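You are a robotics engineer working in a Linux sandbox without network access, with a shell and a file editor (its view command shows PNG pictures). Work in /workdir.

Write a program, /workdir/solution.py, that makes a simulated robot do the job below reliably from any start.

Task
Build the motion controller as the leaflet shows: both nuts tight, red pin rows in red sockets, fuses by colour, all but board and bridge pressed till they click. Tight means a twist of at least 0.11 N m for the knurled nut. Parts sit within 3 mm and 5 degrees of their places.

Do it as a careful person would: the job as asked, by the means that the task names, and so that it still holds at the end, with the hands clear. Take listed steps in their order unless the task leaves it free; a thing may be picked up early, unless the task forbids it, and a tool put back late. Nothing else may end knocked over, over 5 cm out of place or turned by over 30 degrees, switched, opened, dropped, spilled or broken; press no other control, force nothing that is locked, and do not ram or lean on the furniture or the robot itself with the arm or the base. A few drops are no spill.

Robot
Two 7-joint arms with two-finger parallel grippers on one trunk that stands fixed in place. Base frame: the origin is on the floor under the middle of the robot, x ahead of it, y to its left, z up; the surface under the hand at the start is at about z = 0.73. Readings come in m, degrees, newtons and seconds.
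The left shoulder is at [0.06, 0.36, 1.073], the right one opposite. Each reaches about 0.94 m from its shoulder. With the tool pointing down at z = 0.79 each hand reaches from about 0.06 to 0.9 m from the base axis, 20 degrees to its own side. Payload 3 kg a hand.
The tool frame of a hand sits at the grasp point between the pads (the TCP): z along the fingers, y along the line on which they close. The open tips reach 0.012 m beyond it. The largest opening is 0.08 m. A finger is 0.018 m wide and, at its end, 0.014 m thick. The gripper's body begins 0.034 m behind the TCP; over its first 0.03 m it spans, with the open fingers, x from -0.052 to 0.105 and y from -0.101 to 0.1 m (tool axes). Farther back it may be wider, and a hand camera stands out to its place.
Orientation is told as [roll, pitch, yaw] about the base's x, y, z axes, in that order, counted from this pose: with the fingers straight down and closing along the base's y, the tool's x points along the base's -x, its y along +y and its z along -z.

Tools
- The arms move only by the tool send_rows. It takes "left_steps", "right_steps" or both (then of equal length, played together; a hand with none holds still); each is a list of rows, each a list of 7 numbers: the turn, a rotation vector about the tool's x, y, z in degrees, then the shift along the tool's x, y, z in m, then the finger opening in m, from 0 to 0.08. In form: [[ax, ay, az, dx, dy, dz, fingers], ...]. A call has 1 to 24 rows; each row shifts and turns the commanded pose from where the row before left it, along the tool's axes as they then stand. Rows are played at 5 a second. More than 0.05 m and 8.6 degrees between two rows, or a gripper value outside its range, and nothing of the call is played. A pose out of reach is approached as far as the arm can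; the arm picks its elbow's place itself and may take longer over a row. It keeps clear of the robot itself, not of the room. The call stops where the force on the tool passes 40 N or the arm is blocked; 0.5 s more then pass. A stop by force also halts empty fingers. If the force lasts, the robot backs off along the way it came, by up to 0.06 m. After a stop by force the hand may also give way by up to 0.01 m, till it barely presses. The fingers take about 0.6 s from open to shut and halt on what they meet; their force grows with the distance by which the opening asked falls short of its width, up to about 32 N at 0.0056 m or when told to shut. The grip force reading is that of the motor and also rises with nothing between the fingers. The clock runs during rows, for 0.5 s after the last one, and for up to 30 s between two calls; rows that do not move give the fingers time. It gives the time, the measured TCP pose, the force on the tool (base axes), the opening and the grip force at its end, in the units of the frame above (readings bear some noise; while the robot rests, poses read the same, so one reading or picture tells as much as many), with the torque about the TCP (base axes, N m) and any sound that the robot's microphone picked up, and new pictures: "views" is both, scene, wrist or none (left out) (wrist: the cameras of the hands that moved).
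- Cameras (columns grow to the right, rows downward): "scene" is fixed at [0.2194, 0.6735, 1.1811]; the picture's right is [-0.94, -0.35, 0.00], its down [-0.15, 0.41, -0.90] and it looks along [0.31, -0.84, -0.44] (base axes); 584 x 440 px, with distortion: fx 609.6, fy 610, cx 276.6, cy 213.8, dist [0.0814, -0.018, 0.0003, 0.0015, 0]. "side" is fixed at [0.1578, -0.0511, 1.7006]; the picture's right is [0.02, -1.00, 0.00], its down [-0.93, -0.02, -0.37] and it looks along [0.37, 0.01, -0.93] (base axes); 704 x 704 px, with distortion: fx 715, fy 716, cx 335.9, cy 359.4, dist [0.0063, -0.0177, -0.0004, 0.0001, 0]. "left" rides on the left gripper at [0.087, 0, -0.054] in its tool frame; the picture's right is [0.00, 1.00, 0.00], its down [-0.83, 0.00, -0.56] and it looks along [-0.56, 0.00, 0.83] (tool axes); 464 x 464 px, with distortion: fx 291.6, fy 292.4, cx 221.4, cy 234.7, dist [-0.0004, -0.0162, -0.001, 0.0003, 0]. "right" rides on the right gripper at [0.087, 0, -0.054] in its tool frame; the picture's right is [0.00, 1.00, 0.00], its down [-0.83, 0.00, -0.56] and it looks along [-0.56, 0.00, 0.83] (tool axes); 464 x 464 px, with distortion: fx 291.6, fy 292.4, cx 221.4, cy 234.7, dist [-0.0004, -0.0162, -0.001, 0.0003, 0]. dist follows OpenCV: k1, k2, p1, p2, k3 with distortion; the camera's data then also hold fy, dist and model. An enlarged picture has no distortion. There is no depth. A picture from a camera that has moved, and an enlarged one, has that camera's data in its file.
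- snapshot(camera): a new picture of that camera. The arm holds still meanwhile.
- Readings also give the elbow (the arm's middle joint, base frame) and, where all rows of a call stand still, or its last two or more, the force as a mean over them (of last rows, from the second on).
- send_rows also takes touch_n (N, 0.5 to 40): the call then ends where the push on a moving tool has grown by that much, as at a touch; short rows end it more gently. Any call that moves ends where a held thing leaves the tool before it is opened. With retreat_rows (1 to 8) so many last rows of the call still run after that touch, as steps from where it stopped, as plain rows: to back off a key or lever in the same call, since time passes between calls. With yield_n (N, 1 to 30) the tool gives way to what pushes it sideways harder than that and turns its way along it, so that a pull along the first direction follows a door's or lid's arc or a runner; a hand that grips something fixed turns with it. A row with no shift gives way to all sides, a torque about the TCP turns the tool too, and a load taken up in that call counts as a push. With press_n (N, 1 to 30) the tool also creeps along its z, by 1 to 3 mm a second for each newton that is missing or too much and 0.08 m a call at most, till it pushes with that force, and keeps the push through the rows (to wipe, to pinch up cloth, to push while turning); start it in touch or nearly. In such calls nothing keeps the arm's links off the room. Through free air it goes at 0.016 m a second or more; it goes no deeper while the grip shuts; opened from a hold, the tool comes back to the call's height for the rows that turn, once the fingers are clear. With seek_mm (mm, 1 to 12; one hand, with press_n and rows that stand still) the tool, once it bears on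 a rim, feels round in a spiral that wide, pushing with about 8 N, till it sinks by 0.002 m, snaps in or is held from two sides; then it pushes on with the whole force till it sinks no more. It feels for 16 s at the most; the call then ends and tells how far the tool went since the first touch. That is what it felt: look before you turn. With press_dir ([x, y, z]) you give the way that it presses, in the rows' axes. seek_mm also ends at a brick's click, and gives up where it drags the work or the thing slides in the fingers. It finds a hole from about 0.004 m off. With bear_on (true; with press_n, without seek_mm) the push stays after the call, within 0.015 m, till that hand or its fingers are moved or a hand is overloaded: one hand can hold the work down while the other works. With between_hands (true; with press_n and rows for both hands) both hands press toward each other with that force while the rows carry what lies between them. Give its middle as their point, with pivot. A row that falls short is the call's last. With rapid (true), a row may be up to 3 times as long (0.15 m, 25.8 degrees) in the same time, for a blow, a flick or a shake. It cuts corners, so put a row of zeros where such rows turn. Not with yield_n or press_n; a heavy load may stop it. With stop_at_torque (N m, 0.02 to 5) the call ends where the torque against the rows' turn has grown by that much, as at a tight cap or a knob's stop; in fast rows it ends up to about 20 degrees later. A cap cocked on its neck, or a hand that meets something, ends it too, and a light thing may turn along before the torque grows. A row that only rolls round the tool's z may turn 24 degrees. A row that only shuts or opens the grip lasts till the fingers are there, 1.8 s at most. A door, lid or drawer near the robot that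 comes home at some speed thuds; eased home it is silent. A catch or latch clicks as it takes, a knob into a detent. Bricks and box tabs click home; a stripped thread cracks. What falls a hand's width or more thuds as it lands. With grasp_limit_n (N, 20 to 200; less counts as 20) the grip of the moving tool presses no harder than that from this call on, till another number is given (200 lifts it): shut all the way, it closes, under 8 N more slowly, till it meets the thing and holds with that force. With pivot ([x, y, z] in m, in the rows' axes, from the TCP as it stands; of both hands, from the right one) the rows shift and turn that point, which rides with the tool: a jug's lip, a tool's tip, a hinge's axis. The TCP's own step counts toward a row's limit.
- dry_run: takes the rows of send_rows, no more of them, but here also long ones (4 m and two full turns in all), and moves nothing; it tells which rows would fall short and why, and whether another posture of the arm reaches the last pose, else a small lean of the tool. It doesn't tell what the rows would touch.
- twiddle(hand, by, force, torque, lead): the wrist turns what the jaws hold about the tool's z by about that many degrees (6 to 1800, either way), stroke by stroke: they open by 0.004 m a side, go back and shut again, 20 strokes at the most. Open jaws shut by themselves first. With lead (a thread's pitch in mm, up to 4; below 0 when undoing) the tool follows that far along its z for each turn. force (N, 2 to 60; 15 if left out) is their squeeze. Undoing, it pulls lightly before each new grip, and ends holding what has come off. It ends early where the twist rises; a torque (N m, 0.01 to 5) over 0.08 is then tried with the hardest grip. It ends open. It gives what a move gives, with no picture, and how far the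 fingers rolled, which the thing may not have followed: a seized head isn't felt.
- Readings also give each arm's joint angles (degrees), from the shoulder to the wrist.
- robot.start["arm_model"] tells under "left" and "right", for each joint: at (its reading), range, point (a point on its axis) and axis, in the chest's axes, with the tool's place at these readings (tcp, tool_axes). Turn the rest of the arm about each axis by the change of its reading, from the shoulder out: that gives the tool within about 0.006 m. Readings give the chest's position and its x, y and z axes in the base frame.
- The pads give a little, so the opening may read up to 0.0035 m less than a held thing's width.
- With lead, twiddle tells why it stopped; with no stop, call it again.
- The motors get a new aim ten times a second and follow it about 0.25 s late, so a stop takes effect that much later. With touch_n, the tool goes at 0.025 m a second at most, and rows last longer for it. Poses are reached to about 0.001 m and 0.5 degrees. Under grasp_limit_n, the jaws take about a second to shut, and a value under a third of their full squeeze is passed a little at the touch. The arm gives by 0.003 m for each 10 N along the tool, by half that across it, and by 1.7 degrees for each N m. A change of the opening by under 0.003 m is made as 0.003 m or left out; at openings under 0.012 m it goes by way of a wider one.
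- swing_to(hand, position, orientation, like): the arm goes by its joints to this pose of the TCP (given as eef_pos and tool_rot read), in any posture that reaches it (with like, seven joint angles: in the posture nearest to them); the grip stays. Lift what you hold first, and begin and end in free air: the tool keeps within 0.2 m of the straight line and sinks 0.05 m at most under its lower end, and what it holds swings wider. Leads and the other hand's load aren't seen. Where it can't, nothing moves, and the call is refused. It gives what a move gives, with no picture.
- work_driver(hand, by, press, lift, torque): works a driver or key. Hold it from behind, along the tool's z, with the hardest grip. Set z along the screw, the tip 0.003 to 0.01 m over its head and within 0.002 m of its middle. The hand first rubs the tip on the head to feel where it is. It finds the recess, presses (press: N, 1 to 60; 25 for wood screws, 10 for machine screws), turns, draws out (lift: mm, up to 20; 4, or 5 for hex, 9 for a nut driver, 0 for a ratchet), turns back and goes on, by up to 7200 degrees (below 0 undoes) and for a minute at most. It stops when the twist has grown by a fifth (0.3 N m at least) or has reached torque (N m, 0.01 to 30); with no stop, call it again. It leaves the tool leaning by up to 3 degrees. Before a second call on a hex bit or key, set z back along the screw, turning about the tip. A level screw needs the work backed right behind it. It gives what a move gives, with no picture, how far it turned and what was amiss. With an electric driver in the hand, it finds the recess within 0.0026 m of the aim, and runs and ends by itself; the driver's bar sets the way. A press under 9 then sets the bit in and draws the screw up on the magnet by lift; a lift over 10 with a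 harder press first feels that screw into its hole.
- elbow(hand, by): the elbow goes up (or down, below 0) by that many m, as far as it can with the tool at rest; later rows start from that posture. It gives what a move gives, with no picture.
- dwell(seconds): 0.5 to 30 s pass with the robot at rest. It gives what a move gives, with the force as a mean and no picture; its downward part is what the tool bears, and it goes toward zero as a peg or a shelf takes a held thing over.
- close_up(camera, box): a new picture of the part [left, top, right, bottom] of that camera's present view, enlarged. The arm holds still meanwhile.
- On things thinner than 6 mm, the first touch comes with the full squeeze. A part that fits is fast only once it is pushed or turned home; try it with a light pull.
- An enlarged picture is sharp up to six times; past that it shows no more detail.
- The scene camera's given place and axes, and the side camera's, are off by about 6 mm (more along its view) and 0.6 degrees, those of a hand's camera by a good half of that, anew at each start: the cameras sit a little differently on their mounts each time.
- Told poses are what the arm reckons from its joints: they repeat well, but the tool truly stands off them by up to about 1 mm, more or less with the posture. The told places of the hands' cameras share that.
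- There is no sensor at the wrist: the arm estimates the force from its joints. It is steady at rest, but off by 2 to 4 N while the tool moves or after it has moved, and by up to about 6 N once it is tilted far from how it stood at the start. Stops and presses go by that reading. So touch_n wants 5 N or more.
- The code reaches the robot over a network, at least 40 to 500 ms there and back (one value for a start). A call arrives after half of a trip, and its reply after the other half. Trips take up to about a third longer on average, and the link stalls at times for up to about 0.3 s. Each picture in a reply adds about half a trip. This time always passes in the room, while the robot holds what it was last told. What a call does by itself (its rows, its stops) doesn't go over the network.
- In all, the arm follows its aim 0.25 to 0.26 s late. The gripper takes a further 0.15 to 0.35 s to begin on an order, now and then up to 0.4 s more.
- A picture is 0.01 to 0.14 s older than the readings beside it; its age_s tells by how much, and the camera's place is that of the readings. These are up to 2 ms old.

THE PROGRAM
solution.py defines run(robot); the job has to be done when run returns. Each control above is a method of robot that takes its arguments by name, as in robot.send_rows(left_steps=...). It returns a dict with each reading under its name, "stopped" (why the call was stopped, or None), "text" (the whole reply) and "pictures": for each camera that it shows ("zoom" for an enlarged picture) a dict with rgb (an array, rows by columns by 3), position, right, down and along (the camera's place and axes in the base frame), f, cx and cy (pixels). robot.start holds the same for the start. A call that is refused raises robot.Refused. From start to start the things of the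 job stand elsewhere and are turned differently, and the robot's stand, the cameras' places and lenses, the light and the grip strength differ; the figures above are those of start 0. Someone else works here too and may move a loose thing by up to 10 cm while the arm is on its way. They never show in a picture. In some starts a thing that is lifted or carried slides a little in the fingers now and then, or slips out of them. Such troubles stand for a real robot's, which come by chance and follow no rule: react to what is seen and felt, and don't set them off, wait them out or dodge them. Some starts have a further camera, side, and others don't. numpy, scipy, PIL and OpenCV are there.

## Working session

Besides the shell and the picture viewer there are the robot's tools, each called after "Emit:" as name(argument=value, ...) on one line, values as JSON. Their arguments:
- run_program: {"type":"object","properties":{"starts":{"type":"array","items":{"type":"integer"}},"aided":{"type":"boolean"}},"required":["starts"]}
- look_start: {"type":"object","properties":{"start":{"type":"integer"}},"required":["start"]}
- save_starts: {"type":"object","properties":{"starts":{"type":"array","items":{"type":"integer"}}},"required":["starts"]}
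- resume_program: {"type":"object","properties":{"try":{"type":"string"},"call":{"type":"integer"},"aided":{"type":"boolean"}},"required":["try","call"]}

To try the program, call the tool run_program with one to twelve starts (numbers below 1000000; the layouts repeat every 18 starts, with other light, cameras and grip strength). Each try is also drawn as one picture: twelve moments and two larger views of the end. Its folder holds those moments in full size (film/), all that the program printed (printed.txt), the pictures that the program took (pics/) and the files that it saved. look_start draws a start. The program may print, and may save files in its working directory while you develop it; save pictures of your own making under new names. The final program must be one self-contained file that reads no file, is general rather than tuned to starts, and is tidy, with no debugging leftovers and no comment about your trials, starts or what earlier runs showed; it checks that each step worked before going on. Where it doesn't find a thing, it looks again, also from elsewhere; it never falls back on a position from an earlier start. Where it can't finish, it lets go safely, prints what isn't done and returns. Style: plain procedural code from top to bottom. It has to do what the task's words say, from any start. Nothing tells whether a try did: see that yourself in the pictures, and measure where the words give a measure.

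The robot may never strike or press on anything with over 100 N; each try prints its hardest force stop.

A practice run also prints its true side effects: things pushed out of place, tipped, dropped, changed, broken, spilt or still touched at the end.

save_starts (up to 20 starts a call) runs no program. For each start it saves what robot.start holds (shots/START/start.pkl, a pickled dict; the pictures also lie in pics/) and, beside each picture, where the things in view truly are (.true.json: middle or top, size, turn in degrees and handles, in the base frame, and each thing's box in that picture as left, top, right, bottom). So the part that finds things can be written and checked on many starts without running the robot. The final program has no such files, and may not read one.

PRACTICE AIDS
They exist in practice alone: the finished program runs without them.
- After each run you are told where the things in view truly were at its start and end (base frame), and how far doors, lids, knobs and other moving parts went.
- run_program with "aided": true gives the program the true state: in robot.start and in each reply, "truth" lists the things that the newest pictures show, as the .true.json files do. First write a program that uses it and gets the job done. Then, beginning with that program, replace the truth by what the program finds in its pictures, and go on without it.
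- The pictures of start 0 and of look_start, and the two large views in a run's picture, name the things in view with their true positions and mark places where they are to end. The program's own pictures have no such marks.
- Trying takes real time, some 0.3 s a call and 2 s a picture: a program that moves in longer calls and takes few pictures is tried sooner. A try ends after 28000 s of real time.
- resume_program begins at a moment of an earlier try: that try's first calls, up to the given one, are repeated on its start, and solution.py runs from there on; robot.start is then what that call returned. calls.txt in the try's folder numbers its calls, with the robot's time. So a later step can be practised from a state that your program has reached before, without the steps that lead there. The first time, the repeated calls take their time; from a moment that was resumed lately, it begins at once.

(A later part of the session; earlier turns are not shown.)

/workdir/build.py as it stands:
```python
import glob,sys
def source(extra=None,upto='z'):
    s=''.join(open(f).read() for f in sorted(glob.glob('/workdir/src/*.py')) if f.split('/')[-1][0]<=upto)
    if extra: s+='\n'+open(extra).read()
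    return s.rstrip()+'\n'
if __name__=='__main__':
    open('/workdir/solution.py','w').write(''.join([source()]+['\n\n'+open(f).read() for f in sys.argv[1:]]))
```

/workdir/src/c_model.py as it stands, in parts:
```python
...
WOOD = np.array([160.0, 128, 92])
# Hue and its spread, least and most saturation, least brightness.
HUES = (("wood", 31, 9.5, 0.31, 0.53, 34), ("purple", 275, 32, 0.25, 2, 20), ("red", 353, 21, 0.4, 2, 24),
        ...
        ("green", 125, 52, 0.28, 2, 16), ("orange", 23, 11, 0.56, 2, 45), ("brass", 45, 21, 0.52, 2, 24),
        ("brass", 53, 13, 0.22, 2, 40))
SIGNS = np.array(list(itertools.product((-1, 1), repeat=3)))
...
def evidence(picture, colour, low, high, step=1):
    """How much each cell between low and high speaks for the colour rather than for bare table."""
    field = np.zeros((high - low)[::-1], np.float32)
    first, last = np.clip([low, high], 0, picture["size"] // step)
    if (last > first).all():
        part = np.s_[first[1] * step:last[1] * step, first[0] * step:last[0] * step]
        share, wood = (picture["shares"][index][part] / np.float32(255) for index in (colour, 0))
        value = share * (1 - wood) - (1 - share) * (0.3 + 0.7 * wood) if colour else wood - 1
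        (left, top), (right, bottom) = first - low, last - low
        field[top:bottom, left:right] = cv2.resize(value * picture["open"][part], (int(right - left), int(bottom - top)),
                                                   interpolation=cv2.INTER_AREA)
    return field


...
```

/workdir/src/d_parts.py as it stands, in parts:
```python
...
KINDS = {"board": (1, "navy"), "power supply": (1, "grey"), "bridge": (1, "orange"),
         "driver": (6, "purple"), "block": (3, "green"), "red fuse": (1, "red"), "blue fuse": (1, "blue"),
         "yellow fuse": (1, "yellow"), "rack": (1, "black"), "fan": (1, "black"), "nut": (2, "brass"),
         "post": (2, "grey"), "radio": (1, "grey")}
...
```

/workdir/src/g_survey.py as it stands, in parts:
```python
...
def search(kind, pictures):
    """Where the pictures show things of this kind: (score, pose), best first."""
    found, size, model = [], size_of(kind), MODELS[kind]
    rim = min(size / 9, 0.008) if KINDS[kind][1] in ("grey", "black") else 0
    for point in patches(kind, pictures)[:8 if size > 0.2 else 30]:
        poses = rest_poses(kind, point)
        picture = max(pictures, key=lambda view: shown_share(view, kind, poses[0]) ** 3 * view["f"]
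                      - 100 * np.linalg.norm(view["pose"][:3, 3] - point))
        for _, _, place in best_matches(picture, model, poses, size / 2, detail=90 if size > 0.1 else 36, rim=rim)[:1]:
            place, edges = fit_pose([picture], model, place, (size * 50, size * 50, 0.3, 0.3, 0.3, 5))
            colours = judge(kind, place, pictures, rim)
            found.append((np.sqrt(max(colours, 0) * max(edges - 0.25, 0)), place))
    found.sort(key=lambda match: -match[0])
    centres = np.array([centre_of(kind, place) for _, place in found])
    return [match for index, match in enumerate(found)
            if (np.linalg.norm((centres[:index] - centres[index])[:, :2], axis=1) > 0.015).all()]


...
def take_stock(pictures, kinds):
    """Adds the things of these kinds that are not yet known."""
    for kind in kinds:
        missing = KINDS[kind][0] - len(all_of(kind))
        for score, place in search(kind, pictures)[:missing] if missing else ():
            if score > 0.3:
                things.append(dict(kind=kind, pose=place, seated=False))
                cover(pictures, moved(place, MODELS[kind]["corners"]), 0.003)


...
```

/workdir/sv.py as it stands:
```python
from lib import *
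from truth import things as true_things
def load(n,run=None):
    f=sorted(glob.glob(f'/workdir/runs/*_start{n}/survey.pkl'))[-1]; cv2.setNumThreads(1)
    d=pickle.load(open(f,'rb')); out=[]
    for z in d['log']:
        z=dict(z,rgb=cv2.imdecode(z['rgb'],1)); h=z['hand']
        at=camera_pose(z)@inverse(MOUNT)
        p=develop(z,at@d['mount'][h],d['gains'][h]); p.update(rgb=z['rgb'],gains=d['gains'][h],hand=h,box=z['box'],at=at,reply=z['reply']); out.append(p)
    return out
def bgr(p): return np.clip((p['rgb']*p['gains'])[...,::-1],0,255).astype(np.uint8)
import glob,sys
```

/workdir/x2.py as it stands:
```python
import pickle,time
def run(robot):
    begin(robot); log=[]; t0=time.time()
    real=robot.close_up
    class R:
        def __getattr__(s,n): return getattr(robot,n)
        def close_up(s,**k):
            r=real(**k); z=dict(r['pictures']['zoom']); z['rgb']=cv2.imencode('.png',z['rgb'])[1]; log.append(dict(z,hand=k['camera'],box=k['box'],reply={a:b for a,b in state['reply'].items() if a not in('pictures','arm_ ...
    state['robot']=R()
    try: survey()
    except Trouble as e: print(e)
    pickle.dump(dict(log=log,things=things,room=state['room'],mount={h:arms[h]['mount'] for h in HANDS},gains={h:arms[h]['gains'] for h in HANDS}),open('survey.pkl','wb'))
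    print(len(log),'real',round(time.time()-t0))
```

View /workdir/v/a.jpg

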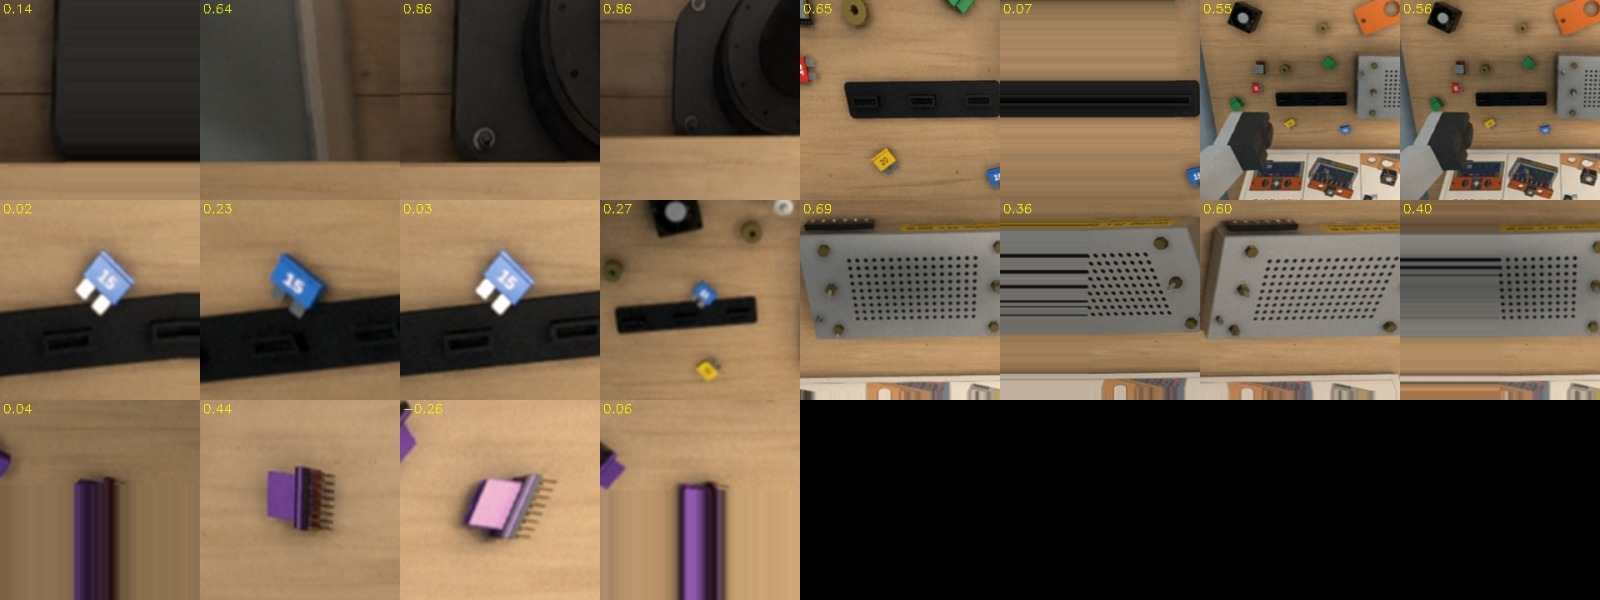

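```bash
cd /workdir && python3 - <<'EOF'
s=open('src/c_model.py').read()
s=s.replace('''        ("brass", 53, 13, 0.22, 2, 40))''','''        ("brass", 53, 13, 0.22, 2, 40), ("purple", 300, 38, 0.14, 2, 170), ("blue", 225, 28, 0.17, 2, 170),
        ("green", 115, 42, 0.14, 2, 170), ("red", 358, 16, 0.25, 2, 170))''')
s=s.replace("# Hue and its spread, least and most saturation, least brightness.","# Hue and its spread, least and most saturation, least brightness; in glare the colours are paler.")
s=s.replace("if colour else wood - 1","if colour else 2 * (wood - 1)")
open('src/c_model.py','w').write(s)
s=open('src/g_survey.py').read()
s=s.replace('''    rim = min(size / 9, 0.008) if KINDS[kind][1] in ("grey", "black") else 0
''','''    vivid = KINDS[kind][1] not in ("grey", "black")
    rim = 0 if vivid else min(size / 9, 0.006)
''')
s=s.replace("max(edges - 0.25, 0)), place))","max(edges - 0.25, 0.3 * vivid)), place))")
s=s.replace("if score > 0.3:","if score > 0.22:")
open('src/g_survey.py','w').write(s)
EOF
export OMP_NUM_THREADS=1 OPENBLAS_NUM_THREADS=1; python3 t4.py 0 1 2 3 4 & python3 t4.py 5 6 7 9 10; wait; python3 build.py x2.py
```

```text
0 wall -0.548 0.00 | board 0.61 | power  0.51 | bridge 0.61 | driver 0.36 | block 0.64 | red fu 0.76 | blue f 0.70 | yellow 0.39 | rack 0.51/0.20 | fan 0.62 | nut 0.59/0.17 | post 0.51 | radio 0.34 [] 13s 217
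1 wall -0.598 0.01 | board 0.52 | power  0.54 | bridge 0.61 | driver 0.37 | block 0.68 | red fu 0.77 | blue f 0.69 | yellow 0.78 | rack 0.54 | fan 0.49 | nut 0.64 | post 0.64/0.18 | radio 0.45 [] 13s 308
2 wall -0.548 0.00 | board 0.67 | power  0.42/0.21 | bridge 0.72 | driver 0.39 | block 0.78 | red fu 0.77 | blue f 0.68 | yellow 0.68 | rack 0.65 | fan 0.46 | nut 0.67 | post 0.54 | radio 0.49 [] 15s 314
3 wall -0.550 0.00 | board 0.64 | power  0.44/0.20 | bridge 0.62 | driver 0.43 | block 0.71 | red fu 0.76 | blue f 0.76 | yellow 0.73 | rack 0.61 | fan 0.62 | nut 0.65 | post 0.58 | radio 0.47 ['power supply'] 15s 314
4 wall -0.550 0.00 | board 0.57 | power  0.56/0.16 | bridge 0.61 | driver 0.33 | block 0.72 | red fu 0.76 | blue f 0.72 | yellow 0.76 | rack 0.63/0.26 | fan 0.64 | nut 0.66 | post 0.60 | radio 0.56 [] 16s 325
5 wall -0.550 0.00 | board 0.57 | power  0.62 | bridge 0.63 | driver 0.29 | block 0.71 | red fu 0.78 | blue f 0.63 | yellow 0.67 | rack 0.60 | fan 0.43/0.15 | nut 0.53 | post 0.51 | radio 0.51 [] 15s 231
6 wall -0.648 0.00 | board 0.54 | power  0.59/0.20 | bridge 0.74 | driver 0.35 | block 0.70 | red fu 0.78 | blue f 0.69 | yellow 0.70 | rack 0.64/0.41 | fan 0.47 | nut 0.65 | post 0.63 | radio 0.55/0.16 [] 15s 340
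7 wall -0.598 0.00 | board 0.57 | power  0.61/0.15 | bridge 0.69 | driver 0.38 | block 0.80 | red fu 0.77/0.16 | blue f 0.66 | yellow 0.71 | rack 0.64/0.35 | fan 0.51/0.16 | nut 0.66 | post 0.55/0.18 | radio 0.57 [] 16s 344
9 wall -0.546 0.00 | board 0.63 | power  0.60 | bridge 0.66 | driver 0.35 | block 0.79 | red fu 0.78 | blue f 0.71 | yellow 0.71 | rack 0.54 | fan 0.53 | nut 0.57/0.16 | post 0.57 | radio 0.45 [] 16s 440
10 wall -0.546 0.00 | board 0.60 | power  0.58/0.33 | bridge 0.72 | driver 0.34 | block 0.68 | red fu 0.66 | blue f 0.62 | yellow 0.70 | rack 0.63 | fan 0.51 | nut 0.59 | post 0.47 | radio 0.47 [] 14s 538
```

Emit:
run_program(starts=[8,11,12,13,14,15,16,17])

```text
start 8: the program ran to its end; ended at 20 s after 33 calls; force stops 0; side effects: none; picture: runs/010_start8/film.png
truly, at the start (base frame, m): power supply middle [0.549, -0.115, 0.755], turned -87.0 degrees; control board middle [0.62, 0.145, 0.742], turned -63.0 degrees; fan bridge middle [0.439, -0.143, 0.736], turned -89.0 degrees; stepper driver middle [0.505, 0.058, 0.737], turned 102.0 degrees; stepper driver middle [0.456, 0.035, 0.737], turned -132.0 degrees; stepper driver middle [0.398, 0.02, 0.737], turned 96.0 degrees; stepper driver middle [0.68, -0.048, 0.737], turned 164.0 degrees; stepper driver middle [0.702, -0.001, 0.737], turned -144.0 degrees; stepper driver middle [0.441, -0.288, 0.737], turned 93.0 degrees; radio module middle [0.509, -0.326, 0.738], turned 99.0 degrees; ten amp fuse middle [0.607, -0.444, 0.733], turned -12.0 degrees; fifteen amp fuse middle [0.682, -0.21, 0.733], turned 177.0 degrees; twenty amp fuse middle [0.702, -0.355, 0.733], turned -60.0 degrees; terminal block middle [0.691, -0.287, 0.736], turned -176.0 degrees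; terminal block middle [0.621, -0.493, 0.736], turned 12.0 degrees; terminal block middle [0.656, -0.134, 0.736], turned 76.0 degrees
truly, at the end (base frame, m): power supply middle [0.549, -0.115, 0.755], turned -87.0 degrees; control board middle [0.62, 0.145, 0.742], turned -63.0 degrees; fan bridge middle [0.439, -0.143, 0.736], turned -89.0 degrees; stepper driver middle [0.505, 0.058, 0.737], turned 102.0 degrees; stepper driver middle [0.456, 0.035, 0.737], turned -132.0 degrees; stepper driver middle [0.398, 0.02, 0.737], turned 96.0 degrees; stepper driver middle [0.68, -0.048, 0.737], turned 164.0 degrees; stepper driver middle [0.702, -0.001, 0.737], turned -144.0 degrees; stepper driver middle [0.441, -0.288, 0.737], turned 93.0 degrees; radio module middle [0.509, -0.326, 0.738], turned 99.0 degrees; ten amp fuse middle [0.607, -0.444, 0.733], turned -12.0 degrees; fifteen amp fuse middle [0.682, -0.21, 0.733], turned 177.0 degrees; twenty amp fuse middle [0.702, -0.355, 0.733], turned -60.0 degrees; terminal block middle [0.691, -0.287, 0.736], turned -176.0 degrees; terminal block middle [0.621, -0.493, 0.736], turned 12.0 degrees; terminal block middle [0.656, -0.134, 0.736], turned 76.0 degrees
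24 real 82

start 11: the program ran to its end; ended at 28 s after 33 calls; force stops 0; side effects: none; picture: runs/010_start11/film.png
truly, at the start (base frame, m): power supply middle [0.489, -0.106, 0.755], turned -13.0 degrees; control board middle [0.459, 0.089, 0.742], turned -84.0 degrees; fan bridge middle [0.33, -0.126, 0.736], turned -90.0 degrees; stepper driver middle [0.56, 0.057, 0.737], turned 91.0 degrees; stepper driver middle [0.319, 0.113, 0.737], turned 129.0 degrees; stepper driver middle [0.276, -0.115, 0.737], turned -9.0 degrees; stepper driver middle [0.298, 0.166, 0.737], turned -108.0 degrees; stepper driver middle [0.362, 0.179, 0.737], turned -145.0 degrees; stepper driver middle [0.484, 0.251, 0.737], turned 172.0 degrees; radio module middle [0.297, -0.326, 0.738], turned -42.0 degrees; ten amp fuse middle [0.598, -0.408, 0.733], turned -44.0 degrees; fifteen amp fuse middle [0.545, -0.245, 0.733], turned -75.0 degrees; twenty amp fuse middle [0.517, -0.378, 0.734], turned -78.0 degrees; terminal block middle [0.38, -0.422, 0.736], turned 153.0 degrees; terminal block middle [0.373, -0.473, 0.736], turned 73.0 degrees; terminal block middle [0.341, -0.306, 0.736], turned 177.0 degrees
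truly, at the end (base frame, m): power supply middle [0.489, -0.106, 0.755], turned -13.0 degrees; control board middle [0.459, 0.089, 0.742], turned -84.0 degrees; fan bridge middle [0.33, -0.126, 0.736], turned -90.0 degrees; stepper driver middle [0.56, 0.057, 0.737], turned 91.0 degrees; stepper driver middle [0.319, 0.113, 0.737], turned 129.0 degrees; stepper driver middle [0.276, -0.115, 0.737], turned -9.0 degrees; stepper driver middle [0.298, 0.166, 0.737], turned -108.0 degrees; stepper driver middle [0.362, 0.179, 0.737], turned -145.0 degrees; stepper driver middle [0.484, 0.251, 0.737], turned 172.0 degrees; radio module middle [0.297, -0.326, 0.738], turned -42.0 degrees; ten amp fuse middle [0.598, -0.408, 0.733], turned -44.0 degrees; fifteen amp fuse middle [0.545, -0.245, 0.733], turned -75.0 degrees; twenty amp fuse middle [0.517, -0.378, 0.734], turned -78.0 degrees; terminal block middle [0.38, -0.422, 0.736], turned 153.0 degrees; terminal block middle [0.373, -0.473, 0.736], turned 73.0 degrees; terminal block middle [0.341, -0.306, 0.736], turned 177.0 degrees
24 real 81

start 12: the program ran to its end; ended at 19 s after 33 calls; force stops 0; side effects: none; picture: runs/010_start12/film.png
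truly, at the start (base frame, m): power supply middle [0.459, -0.14, 0.755], turned -87.0 degrees; control board middle [0.486, 0.093, 0.742], turned -79.0 degrees; fan bridge middle [0.322, -0.148, 0.736], turned -88.0 degrees; stepper driver middle [0.346, 0.258, 0.737], turned -159.0 degrees; stepper driver middle [0.338, 0.164, 0.737], turned -81.0 degrees; stepper driver middle [0.259, -0.197, 0.737], turned -154.0 degrees; stepper driver middle [0.273, 0.175, 0.737], turned -178.0 degrees; stepper driver middle [0.373, 0.017, 0.737], turned -60.0 degrees; stepper driver middle [0.362, 0.08, 0.737], turned -166.0 degrees; radio module middle [0.274, -0.481, 0.738], turned -33.0 degrees; ten amp fuse middle [0.465, -0.468, 0.733], turned 13.0 degrees; fifteen amp fuse middle [0.514, -0.31, 0.745], turned -95.0 degrees; twenty amp fuse middle [0.557, -0.272, 0.733], turned 28.0 degrees; terminal block middle [0.563, -0.168, 0.736], turned 153.0 degrees; terminal block middle [0.341, -0.373, 0.736], turned 50.0 degrees; terminal block middle [0.578, -0.411, 0.736], turned 135.0 degrees
truly, at the end (base frame, m): power supply middle [0.459, -0.14, 0.755], turned -87.0 degrees; control board middle [0.486, 0.093, 0.742], turned -79.0 degrees; fan bridge middle [0.322, -0.148, 0.736], turned -88.0 degrees; stepper driver middle [0.346, 0.258, 0.737], turned -159.0 degrees; stepper driver middle [0.338, 0.164, 0.737], turned -81.0 degrees; stepper driver middle [0.259, -0.197, 0.737], turned -154.0 degrees; stepper driver middle [0.273, 0.175, 0.737], turned -178.0 degrees; stepper driver middle [0.373, 0.017, 0.737], turned -60.0 degrees; stepper driver middle [0.362, 0.08, 0.737], turned -166.0 degrees; radio module middle [0.274, -0.481, 0.738], turned -33.0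 degrees; ten amp fuse middle [0.465, -0.468, 0.733], turned 13.0 degrees; fifteen amp fuse middle [0.514, -0.31, 0.745], turned -95.0 degrees; twenty amp fuse middle [0.557, -0.272, 0.733], turned 28.0 degrees; terminal block middle [0.563, -0.168, 0.736], turned 153.0 degrees; terminal block middle [0.341, -0.373, 0.736], turned 50.0 degrees; terminal block middle [0.578, -0.411, 0.736], turned 135.0 degrees
24 real 79

start 13: the program ran to its end; ended at 19 s after 32 calls; force stops 0; side effects: none; picture: runs/010_start13/film.png
truly, at the start (base frame, m): power supply middle [0.69, -0.142, 0.755], turned -74.0 degrees; control board middle [0.674, 0.098, 0.742], turned -86.0 degrees; fan bridge middle [0.525, -0.13, 0.736], turned -90.0 degrees; stepper driver middle [0.58, 0.014, 0.737], turned 163.0 degrees; stepper driver middle [0.474, -0.183, 0.737], turned 52.0 degrees; stepper driver middle [0.533, 0.091, 0.737], turned -174.0 degrees; stepper driver middle [0.509, 0.149, 0.737], turned -130.0 degrees; stepper driver middle [0.776, 0.192, 0.737], turned 96.0 degrees; stepper driver middle [0.5, 0.248, 0.737], turned -159.0 degrees; radio module middle [0.457, -0.069, 0.738], turned -143.0 degrees; ten amp fuse middle [0.747, -0.475, 0.733], turned -115.0 degrees; fifteen amp fuse middle [0.715, -0.326, 0.733], turned -165.0 degrees; twenty amp fuse middle [0.8, -0.363, 0.733], turned -137.0 degrees; terminal block middle [0.69, -0.468, 0.736], turned -108.0 degrees; terminal block middle [0.785, -0.291, 0.736], turned -50.0 degrees; terminal block middle [0.611, -0.417, 0.736], turned -24.0 degrees
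truly, at the end (base frame, m): power supply middle [0.69, -0.142, 0.755], turned -74.0 degrees; control board middle [0.674, 0.098, 0.742], turned -86.0 degrees; fan bridge middle [0.525, -0.13, 0.736], turned -90.0 degrees; stepper driver middle [0.58, 0.014, 0.737], turned 163.0 degrees; stepper driver middle [0.474, -0.183, 0.737], turned 52.0 degrees; stepper driver middle [0.533, 0.091, 0.737], turned -174.0 degrees; stepper driver middle [0.509, 0.149, 0.737], turned -130.0 degrees; stepper driver middle [0.776, 0.192, 0.737], turned 96.0 degrees; stepper driver middle [0.5, 0.248, 0.737], turned -159.0 degrees; radio module middle [0.457, -0.069, 0.738], turned -143.0 degrees; ten amp fuse middle [0.747, -0.475, 0.733], turned -115.0 degrees; fifteen amp fuse middle [0.715, -0.326, 0.733], turned -165.0 degrees; twenty amp fuse middle [0.8, -0.363, 0.733], turned -137.0 degrees; terminal block middle [0.69, -0.468, 0.736], turned -108.0 degrees; terminal block middle [0.785, -0.291, 0.736], turned -50.0 degrees; terminal block middle [0.611, -0.417, 0.736], turned -24.0 degrees
24 real 75

start 14: the program ran to its end; ended at 34 s after 33 calls; force stops 0; side effects: none; picture: runs/010_start14/film.png
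truly, at the start (base frame, m): power supply middle [0.542, -0.139, 0.755], turned 98.0 degrees; control board middle [0.597, 0.115, 0.742], turned -95.0 degrees; fan bridge middle [0.388, -0.071, 0.736], turned -88.0 degrees; stepper driver middle [0.524, 0.243, 0.737], turned -115.0 degrees; stepper driver middle [0.464, 0.199, 0.737], turned 131.0 degrees; stepper driver middle [0.382, 0.069, 0.737], turned 144.0 degrees; stepper driver middle [0.695, -0.183, 0.737], turned 69.0 degrees; stepper driver middle [0.72, -0.057, 0.737], turned -166.0 degrees; stepper driver middle [0.483, 0.016, 0.737], turned 26.0 degrees; radio module middle [0.41, -0.269, 0.738], turned -40.0 degrees; ten amp fuse middle [0.659, -0.388, 0.733], turned -164.0 degrees; fifteen amp fuse middle [0.727, -0.291, 0.733], turned -93.0 degrees; twenty amp fuse middle [0.601, -0.372, 0.734], turned -162.0 degrees; terminal block middle [0.672, -0.256, 0.736], turned 108.0 degrees; terminal block middle [0.655, -0.475, 0.736], turned 102.0 degrees; terminal block middle [0.469, -0.306, 0.736], turned -119.0 degrees
truly, at the end (base frame, m): power supply middle [0.542, -0.139, 0.755], turned 98.0 degrees; control board middle [0.597, 0.115, 0.742], turned -95.0 degrees; fan bridge middle [0.388, -0.071, 0.736], turned -88.0 degrees; stepper driver middle [0.524, 0.243, 0.737], turned -115.0 degrees; stepper driver middle [0.464, 0.199, 0.737], turned 131.0 degrees; stepper driver middle [0.382, 0.069, 0.737], turned 144.0 degrees; stepper driver middle [0.695, -0.183, 0.737], turned 69.0 degrees; stepper driver middle [0.72, -0.057, 0.737], turned -166.0 degrees; stepper driver middle [0.483, 0.016, 0.737], turned 26.0 degrees; radio module middle [0.41, -0.269, 0.738], turned -40.0 degrees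; ten amp fuse middle [0.659, -0.388, 0.733], turned -164.0 degrees; fifteen amp fuse middle [0.727, -0.291, 0.733], turned -93.0 degrees; twenty amp fuse middle [0.601, -0.372, 0.734], turned -162.0 degrees; terminal block middle [0.672, -0.256, 0.736], turned 108.0 degrees; terminal block middle [0.655, -0.475, 0.736], turned 102.0 degrees; terminal block middle [0.469, -0.306, 0.736], turned -119.0 degrees
24 real 91

start 15: the program ran to its end; ended at 23 s after 32 calls; force stops 0; side effects: none; picture: runs/010_start15/film.png
truly, at the start (base frame, m): power supply middle [0.536, -0.132, 0.755], turned -89.0 degrees; control board middle [0.628, 0.088, 0.742], turned -96.0 degrees; fan bridge middle [0.411, -0.099, 0.736], turned -90.0 degrees; stepper driver middle [0.641, 0.221, 0.737], turned 6.0 degrees; stepper driver middle [0.374, 0.164, 0.737], turned -18.0 degrees; stepper driver middle [0.419, 0.085, 0.737], turned 111.0 degrees; stepper driver middle [0.681, -0.095, 0.737], turned 41.0 degrees; stepper driver middle [0.488, 0.111, 0.737], turned -126.0 degrees; stepper driver middle [0.7, -0.055, 0.737], turned -90.0 degrees; radio module middle [0.59, -0.391, 0.738], turned -74.0 degrees; ten amp fuse middle [0.64, -0.451, 0.733], turned -96.0 degrees; fifteen amp fuse middle [0.683, -0.23, 0.733], turned 104.0 degrees; twenty amp fuse middle [0.6, -0.272, 0.733], turned 21.0 degrees; terminal block middle [0.545, -0.476, 0.736], turned -106.0 degrees; terminal block middle [0.362, -0.255, 0.736], turned -15.0 degrees; terminal block middle [0.414, -0.342, 0.736], turned -32.0 degrees
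truly, at the end (base frame, m): power supply middle [0.536, -0.132, 0.755], turned -89.0 degrees; control board middle [0.628, 0.088, 0.742], turned -96.0 degrees; fan bridge middle [0.411, -0.099, 0.736], turned -90.0 degrees; stepper driver middle [0.641, 0.221, 0.737], turned 6.0 degrees; stepper driver middle [0.374, 0.164, 0.737], turned -18.0 degrees; stepper driver middle [0.419, 0.085, 0.737], turned 111.0 degrees; stepper driver middle [0.681, -0.095, 0.737], turned 41.0 degrees; stepper driver middle [0.488, 0.111, 0.737], turned -126.0 degrees; stepper driver middle [0.7, -0.055, 0.737], turned -90.0 degrees; radio module middle [0.59, -0.391, 0.738], turned -74.0 degrees; ten amp fuse middle [0.64, -0.451, 0.733], turned -96.0 degrees; fifteen amp fuse middle [0.683, -0.23, 0.733], turned 104.0 degrees; twenty amp fuse middle [0.6, -0.272, 0.733], turned 21.0 degrees; terminal block middle [0.545, -0.476, 0.736], turned -106.0 degrees; terminal block middle [0.362, -0.255, 0.736], turned -15.0 degrees; terminal block middle [0.414, -0.342, 0.736], turned -32.0 degrees
24 real 81

start 16: the program ran to its end; ended at 29 s after 34 calls; force stops 0; side effects: none; picture: runs/010_start16/film.png
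truly, at the start (base frame, m): power supply middle [0.588, -0.18, 0.755], turned -89.0 degrees; control board middle [0.645, 0.055, 0.742], turned -90.0 degrees; fan bridge middle [0.475, -0.202, 0.736], turned -85.0 degrees; stepper driver middle [0.451, 0.044, 0.737], turned 87.0 degrees; stepper driver middle [0.41, -0.258, 0.737], turned -86.0 degrees; stepper driver middle [0.508, 0.14, 0.737], turned -50.0 degrees; stepper driver middle [0.687, -0.089, 0.737], turned 151.0 degrees; stepper driver middle [0.5, 0.08, 0.737], turned -25.0 degrees; stepper driver middle [0.494, -0.029, 0.737], turned -2.0 degrees; radio module middle [0.49, -0.349, 0.738], turned -114.0 degrees; ten amp fuse middle [0.726, -0.497, 0.733], turned 116.0 degrees; fifteen amp fuse middle [0.753, -0.299, 0.733], turned -97.0 degrees; twenty amp fuse middle [0.641, -0.441, 0.733], turned 106.0 degrees; terminal block middle [0.753, -0.118, 0.736], turned 61.0 degrees; terminal block middle [0.685, -0.16, 0.736], turned -126.0 degrees; terminal block middle [0.491, -0.395, 0.736], turned 12.0 degrees
truly, at the end (base frame, m): power supply middle [0.588, -0.18, 0.755], turned -89.0 degrees; control board middle [0.645, 0.055, 0.742], turned -90.0 degrees; fan bridge middle [0.475, -0.202, 0.736], turned -85.0 degrees; stepper driver middle [0.451, 0.044, 0.737], turned 87.0 degrees; stepper driver middle [0.41, -0.258, 0.737], turned -86.0 degrees; stepper driver middle [0.508, 0.14, 0.737], turned -50.0 degrees; stepper driver middle [0.687, -0.089, 0.737], turned 151.0 degrees; stepper driver middle [0.5, 0.08, 0.737], turned -25.0 degrees; stepper driver middle [0.494, -0.029, 0.737], turned -2.0 degrees; radio module middle [0.49, -0.349, 0.738], turned -114.0 degrees; ten amp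 fuse middle [0.726, -0.497, 0.733], turned 116.0 degrees; fifteen amp fuse middle [0.753, -0.299, 0.733], turned -97.0 degrees; twenty amp fuse middle [0.641, -0.441, 0.733], turned 106.0 degrees; terminal block middle [0.753, -0.118, 0.736], turned 61.0 degrees; terminal block middle [0.685, -0.16, 0.736], turned -126.0 degrees; terminal block middle [0.491, -0.395, 0.736], turned 12.0 degrees
24 real 87

start 17: the program ran to its end; ended at 20 s after 32 calls; force stops 0; side effects: none; picture: runs/010_start17/film.png
truly, at the start (base frame, m): power supply middle [0.507, -0.124, 0.755], turned -94.0 degrees; control board middle [0.546, 0.127, 0.742], turned -111.0 degrees; fan bridge middle [0.389, -0.109, 0.736], turned -89.0 degrees; stepper driver middle [0.425, 0.042, 0.737], turned -17.0 degrees; stepper driver middle [0.389, 0.136, 0.737], turned -22.0 degrees; stepper driver middle [0.331, -0.08, 0.737], turned 146.0 degrees; stepper driver middle [0.434, 0.195, 0.737], turned 172.0 degrees; stepper driver middle [0.323, -0.022, 0.737], turned -44.0 degrees; stepper driver middle [0.309, -0.267, 0.737], turned -80.0 degrees; radio module middle [0.486, -0.274, 0.738], turned 168.0 degrees; ten amp fuse middle [0.533, -0.324, 0.733], turned 4.0 degrees; fifteen amp fuse middle [0.577, -0.272, 0.733], turned -79.0 degrees; twenty amp fuse middle [0.614, -0.371, 0.745], turned -86.0 degrees; terminal block middle [0.606, -0.095, 0.736], turned 40.0 degrees; terminal block middle [0.403, -0.391, 0.736], turned 17.0 degrees; terminal block middle [0.344, -0.424, 0.736], turned -68.0 degrees
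truly, at the end (base frame, m): power supply middle [0.507, -0.124, 0.755], turned -94.0 degrees; control board middle [0.546, 0.127, 0.742], turned -111.0 degrees; fan bridge middle [0.389, -0.109, 0.736], turned -89.0 degrees; stepper driver middle [0.425, 0.042, 0.737], turned -17.0 degrees; stepper driver middle [0.389, 0.136, 0.737], turned -22.0 degrees; stepper driver middle [0.331, -0.08, 0.737], turned 146.0 degrees; stepper driver middle [0.434, 0.195, 0.737], turned 172.0 degrees; stepper driver middle [0.323, -0.022, 0.737], turned -44.0 degrees; stepper driver middle [0.309, -0.267, 0.737], turned -80.0 degrees; radio module middle [0.486, -0.274, 0.738], turned 168.0 degrees; ten amp fuse middle [0.533, -0.324, 0.733], turned 4.0 degrees; fifteen amp fuse middle [0.577, -0.272, 0.733], turned -79.0 degrees; twenty amp fuse middle [0.614, -0.371, 0.745], turned -86.0 degrees; terminal block middle [0.606, -0.095, 0.736], turned 40.0 degrees; terminal block middle [0.403, -0.391, 0.736], turned 17.0 degrees; terminal block middle [0.344, -0.424, 0.736], turned -68.0 degrees
24 real 82
```

```bash
cd /workdir; export OMP_NUM_THREADS=1 OPENBLAS_NUM_THREADS=1; python3 t4.py 8 11 12 13 & python3 t4.py 14 15 16 17; wait
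```

```text
14 wall -0.546 -0.01 | board 0.62 | power  0.60 | bridge 0.63 | driver 0.37 | block 0.74 | red fu 0.76 | blue f 0.69 | yellow 0.73 | rack 0.70 | fan 0.59 | nut 0.62 | post 0.51 | radio 0.48 [] 16s 232
15 wall -0.548 0.00 | board 0.60 | power  0.59 | bridge 0.62 | driver 0.24 | block 0.71 | red fu 0.74 | blue f 0.67 | yellow 0.67 | rack 0.57 | fan 0.49/0.15 | nut 0.62 | post 0.53 | radio 0.51 ['power supply'] 17s 332
16 wall -0.600 0.01 | board 0.54 | power  0.62 | bridge 0.73 | driver 0.27 | block 0.71 | red fu 0.71 | blue f 0.69 | yellow 0.75 | rack 0.63 | fan 0.46 | nut 0.67 | post 0.64 | radio 0.53 [] 16s 338
17 wall -0.548 0.00 | board 0.58 | power  0.60/0.23 | bridge 0.67 | driver 0.35 | block 0.80 | red fu 0.72 | blue f 0.73 | yellow 0.35 | rack 0.52 | fan 0.56 | nut 0.67 | post 0.54 | radio 0.43 [] 17s 342
8 wall -0.548 0.00 | board 0.58 | power  0.58 | bridge 0.71 | driver 0.41 | block 0.72 | red fu 0.78 | blue f 0.71 | yellow 0.76 | rack 0.58 | fan 0.55 | nut 0.61 | post 0.54 | radio 0.43 [] 16s 231
11 wall -0.546 -0.01 | board 0.60 | power  0.58 | bridge 0.68 | driver 0.40 | block 0.63 | red fu 0.75 | blue f 0.73 | yellow 0.80 | rack 0.66 | fan 0.64 | nut 0.64 | post 0.58 | radio 0.54 [] 17s 340
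12 wall -0.546 0.00 | board 0.56 | power  0.63 | bridge 0.64 | driver 0.35 | block 0.76 | red fu 0.78 | blue f 0.39/0.17 | yellow 0.62 | rack 0.54/0.19 | fan 0.51 | nut 0.64 | post 0.57 | radio 0.56 [] 15s 344
13 wall -0.548 0.00 | board 0.55 | power  0.60/0.39 | bridge 0.74 | driver 0.33 | block 0.71 | red fu 0.73 | blue f 0.67 | yellow 0.72 | rack 0.63 | fan 0.49 | nut 0.58 | post 0.61 | radio 0.34 [] 17s 347
```

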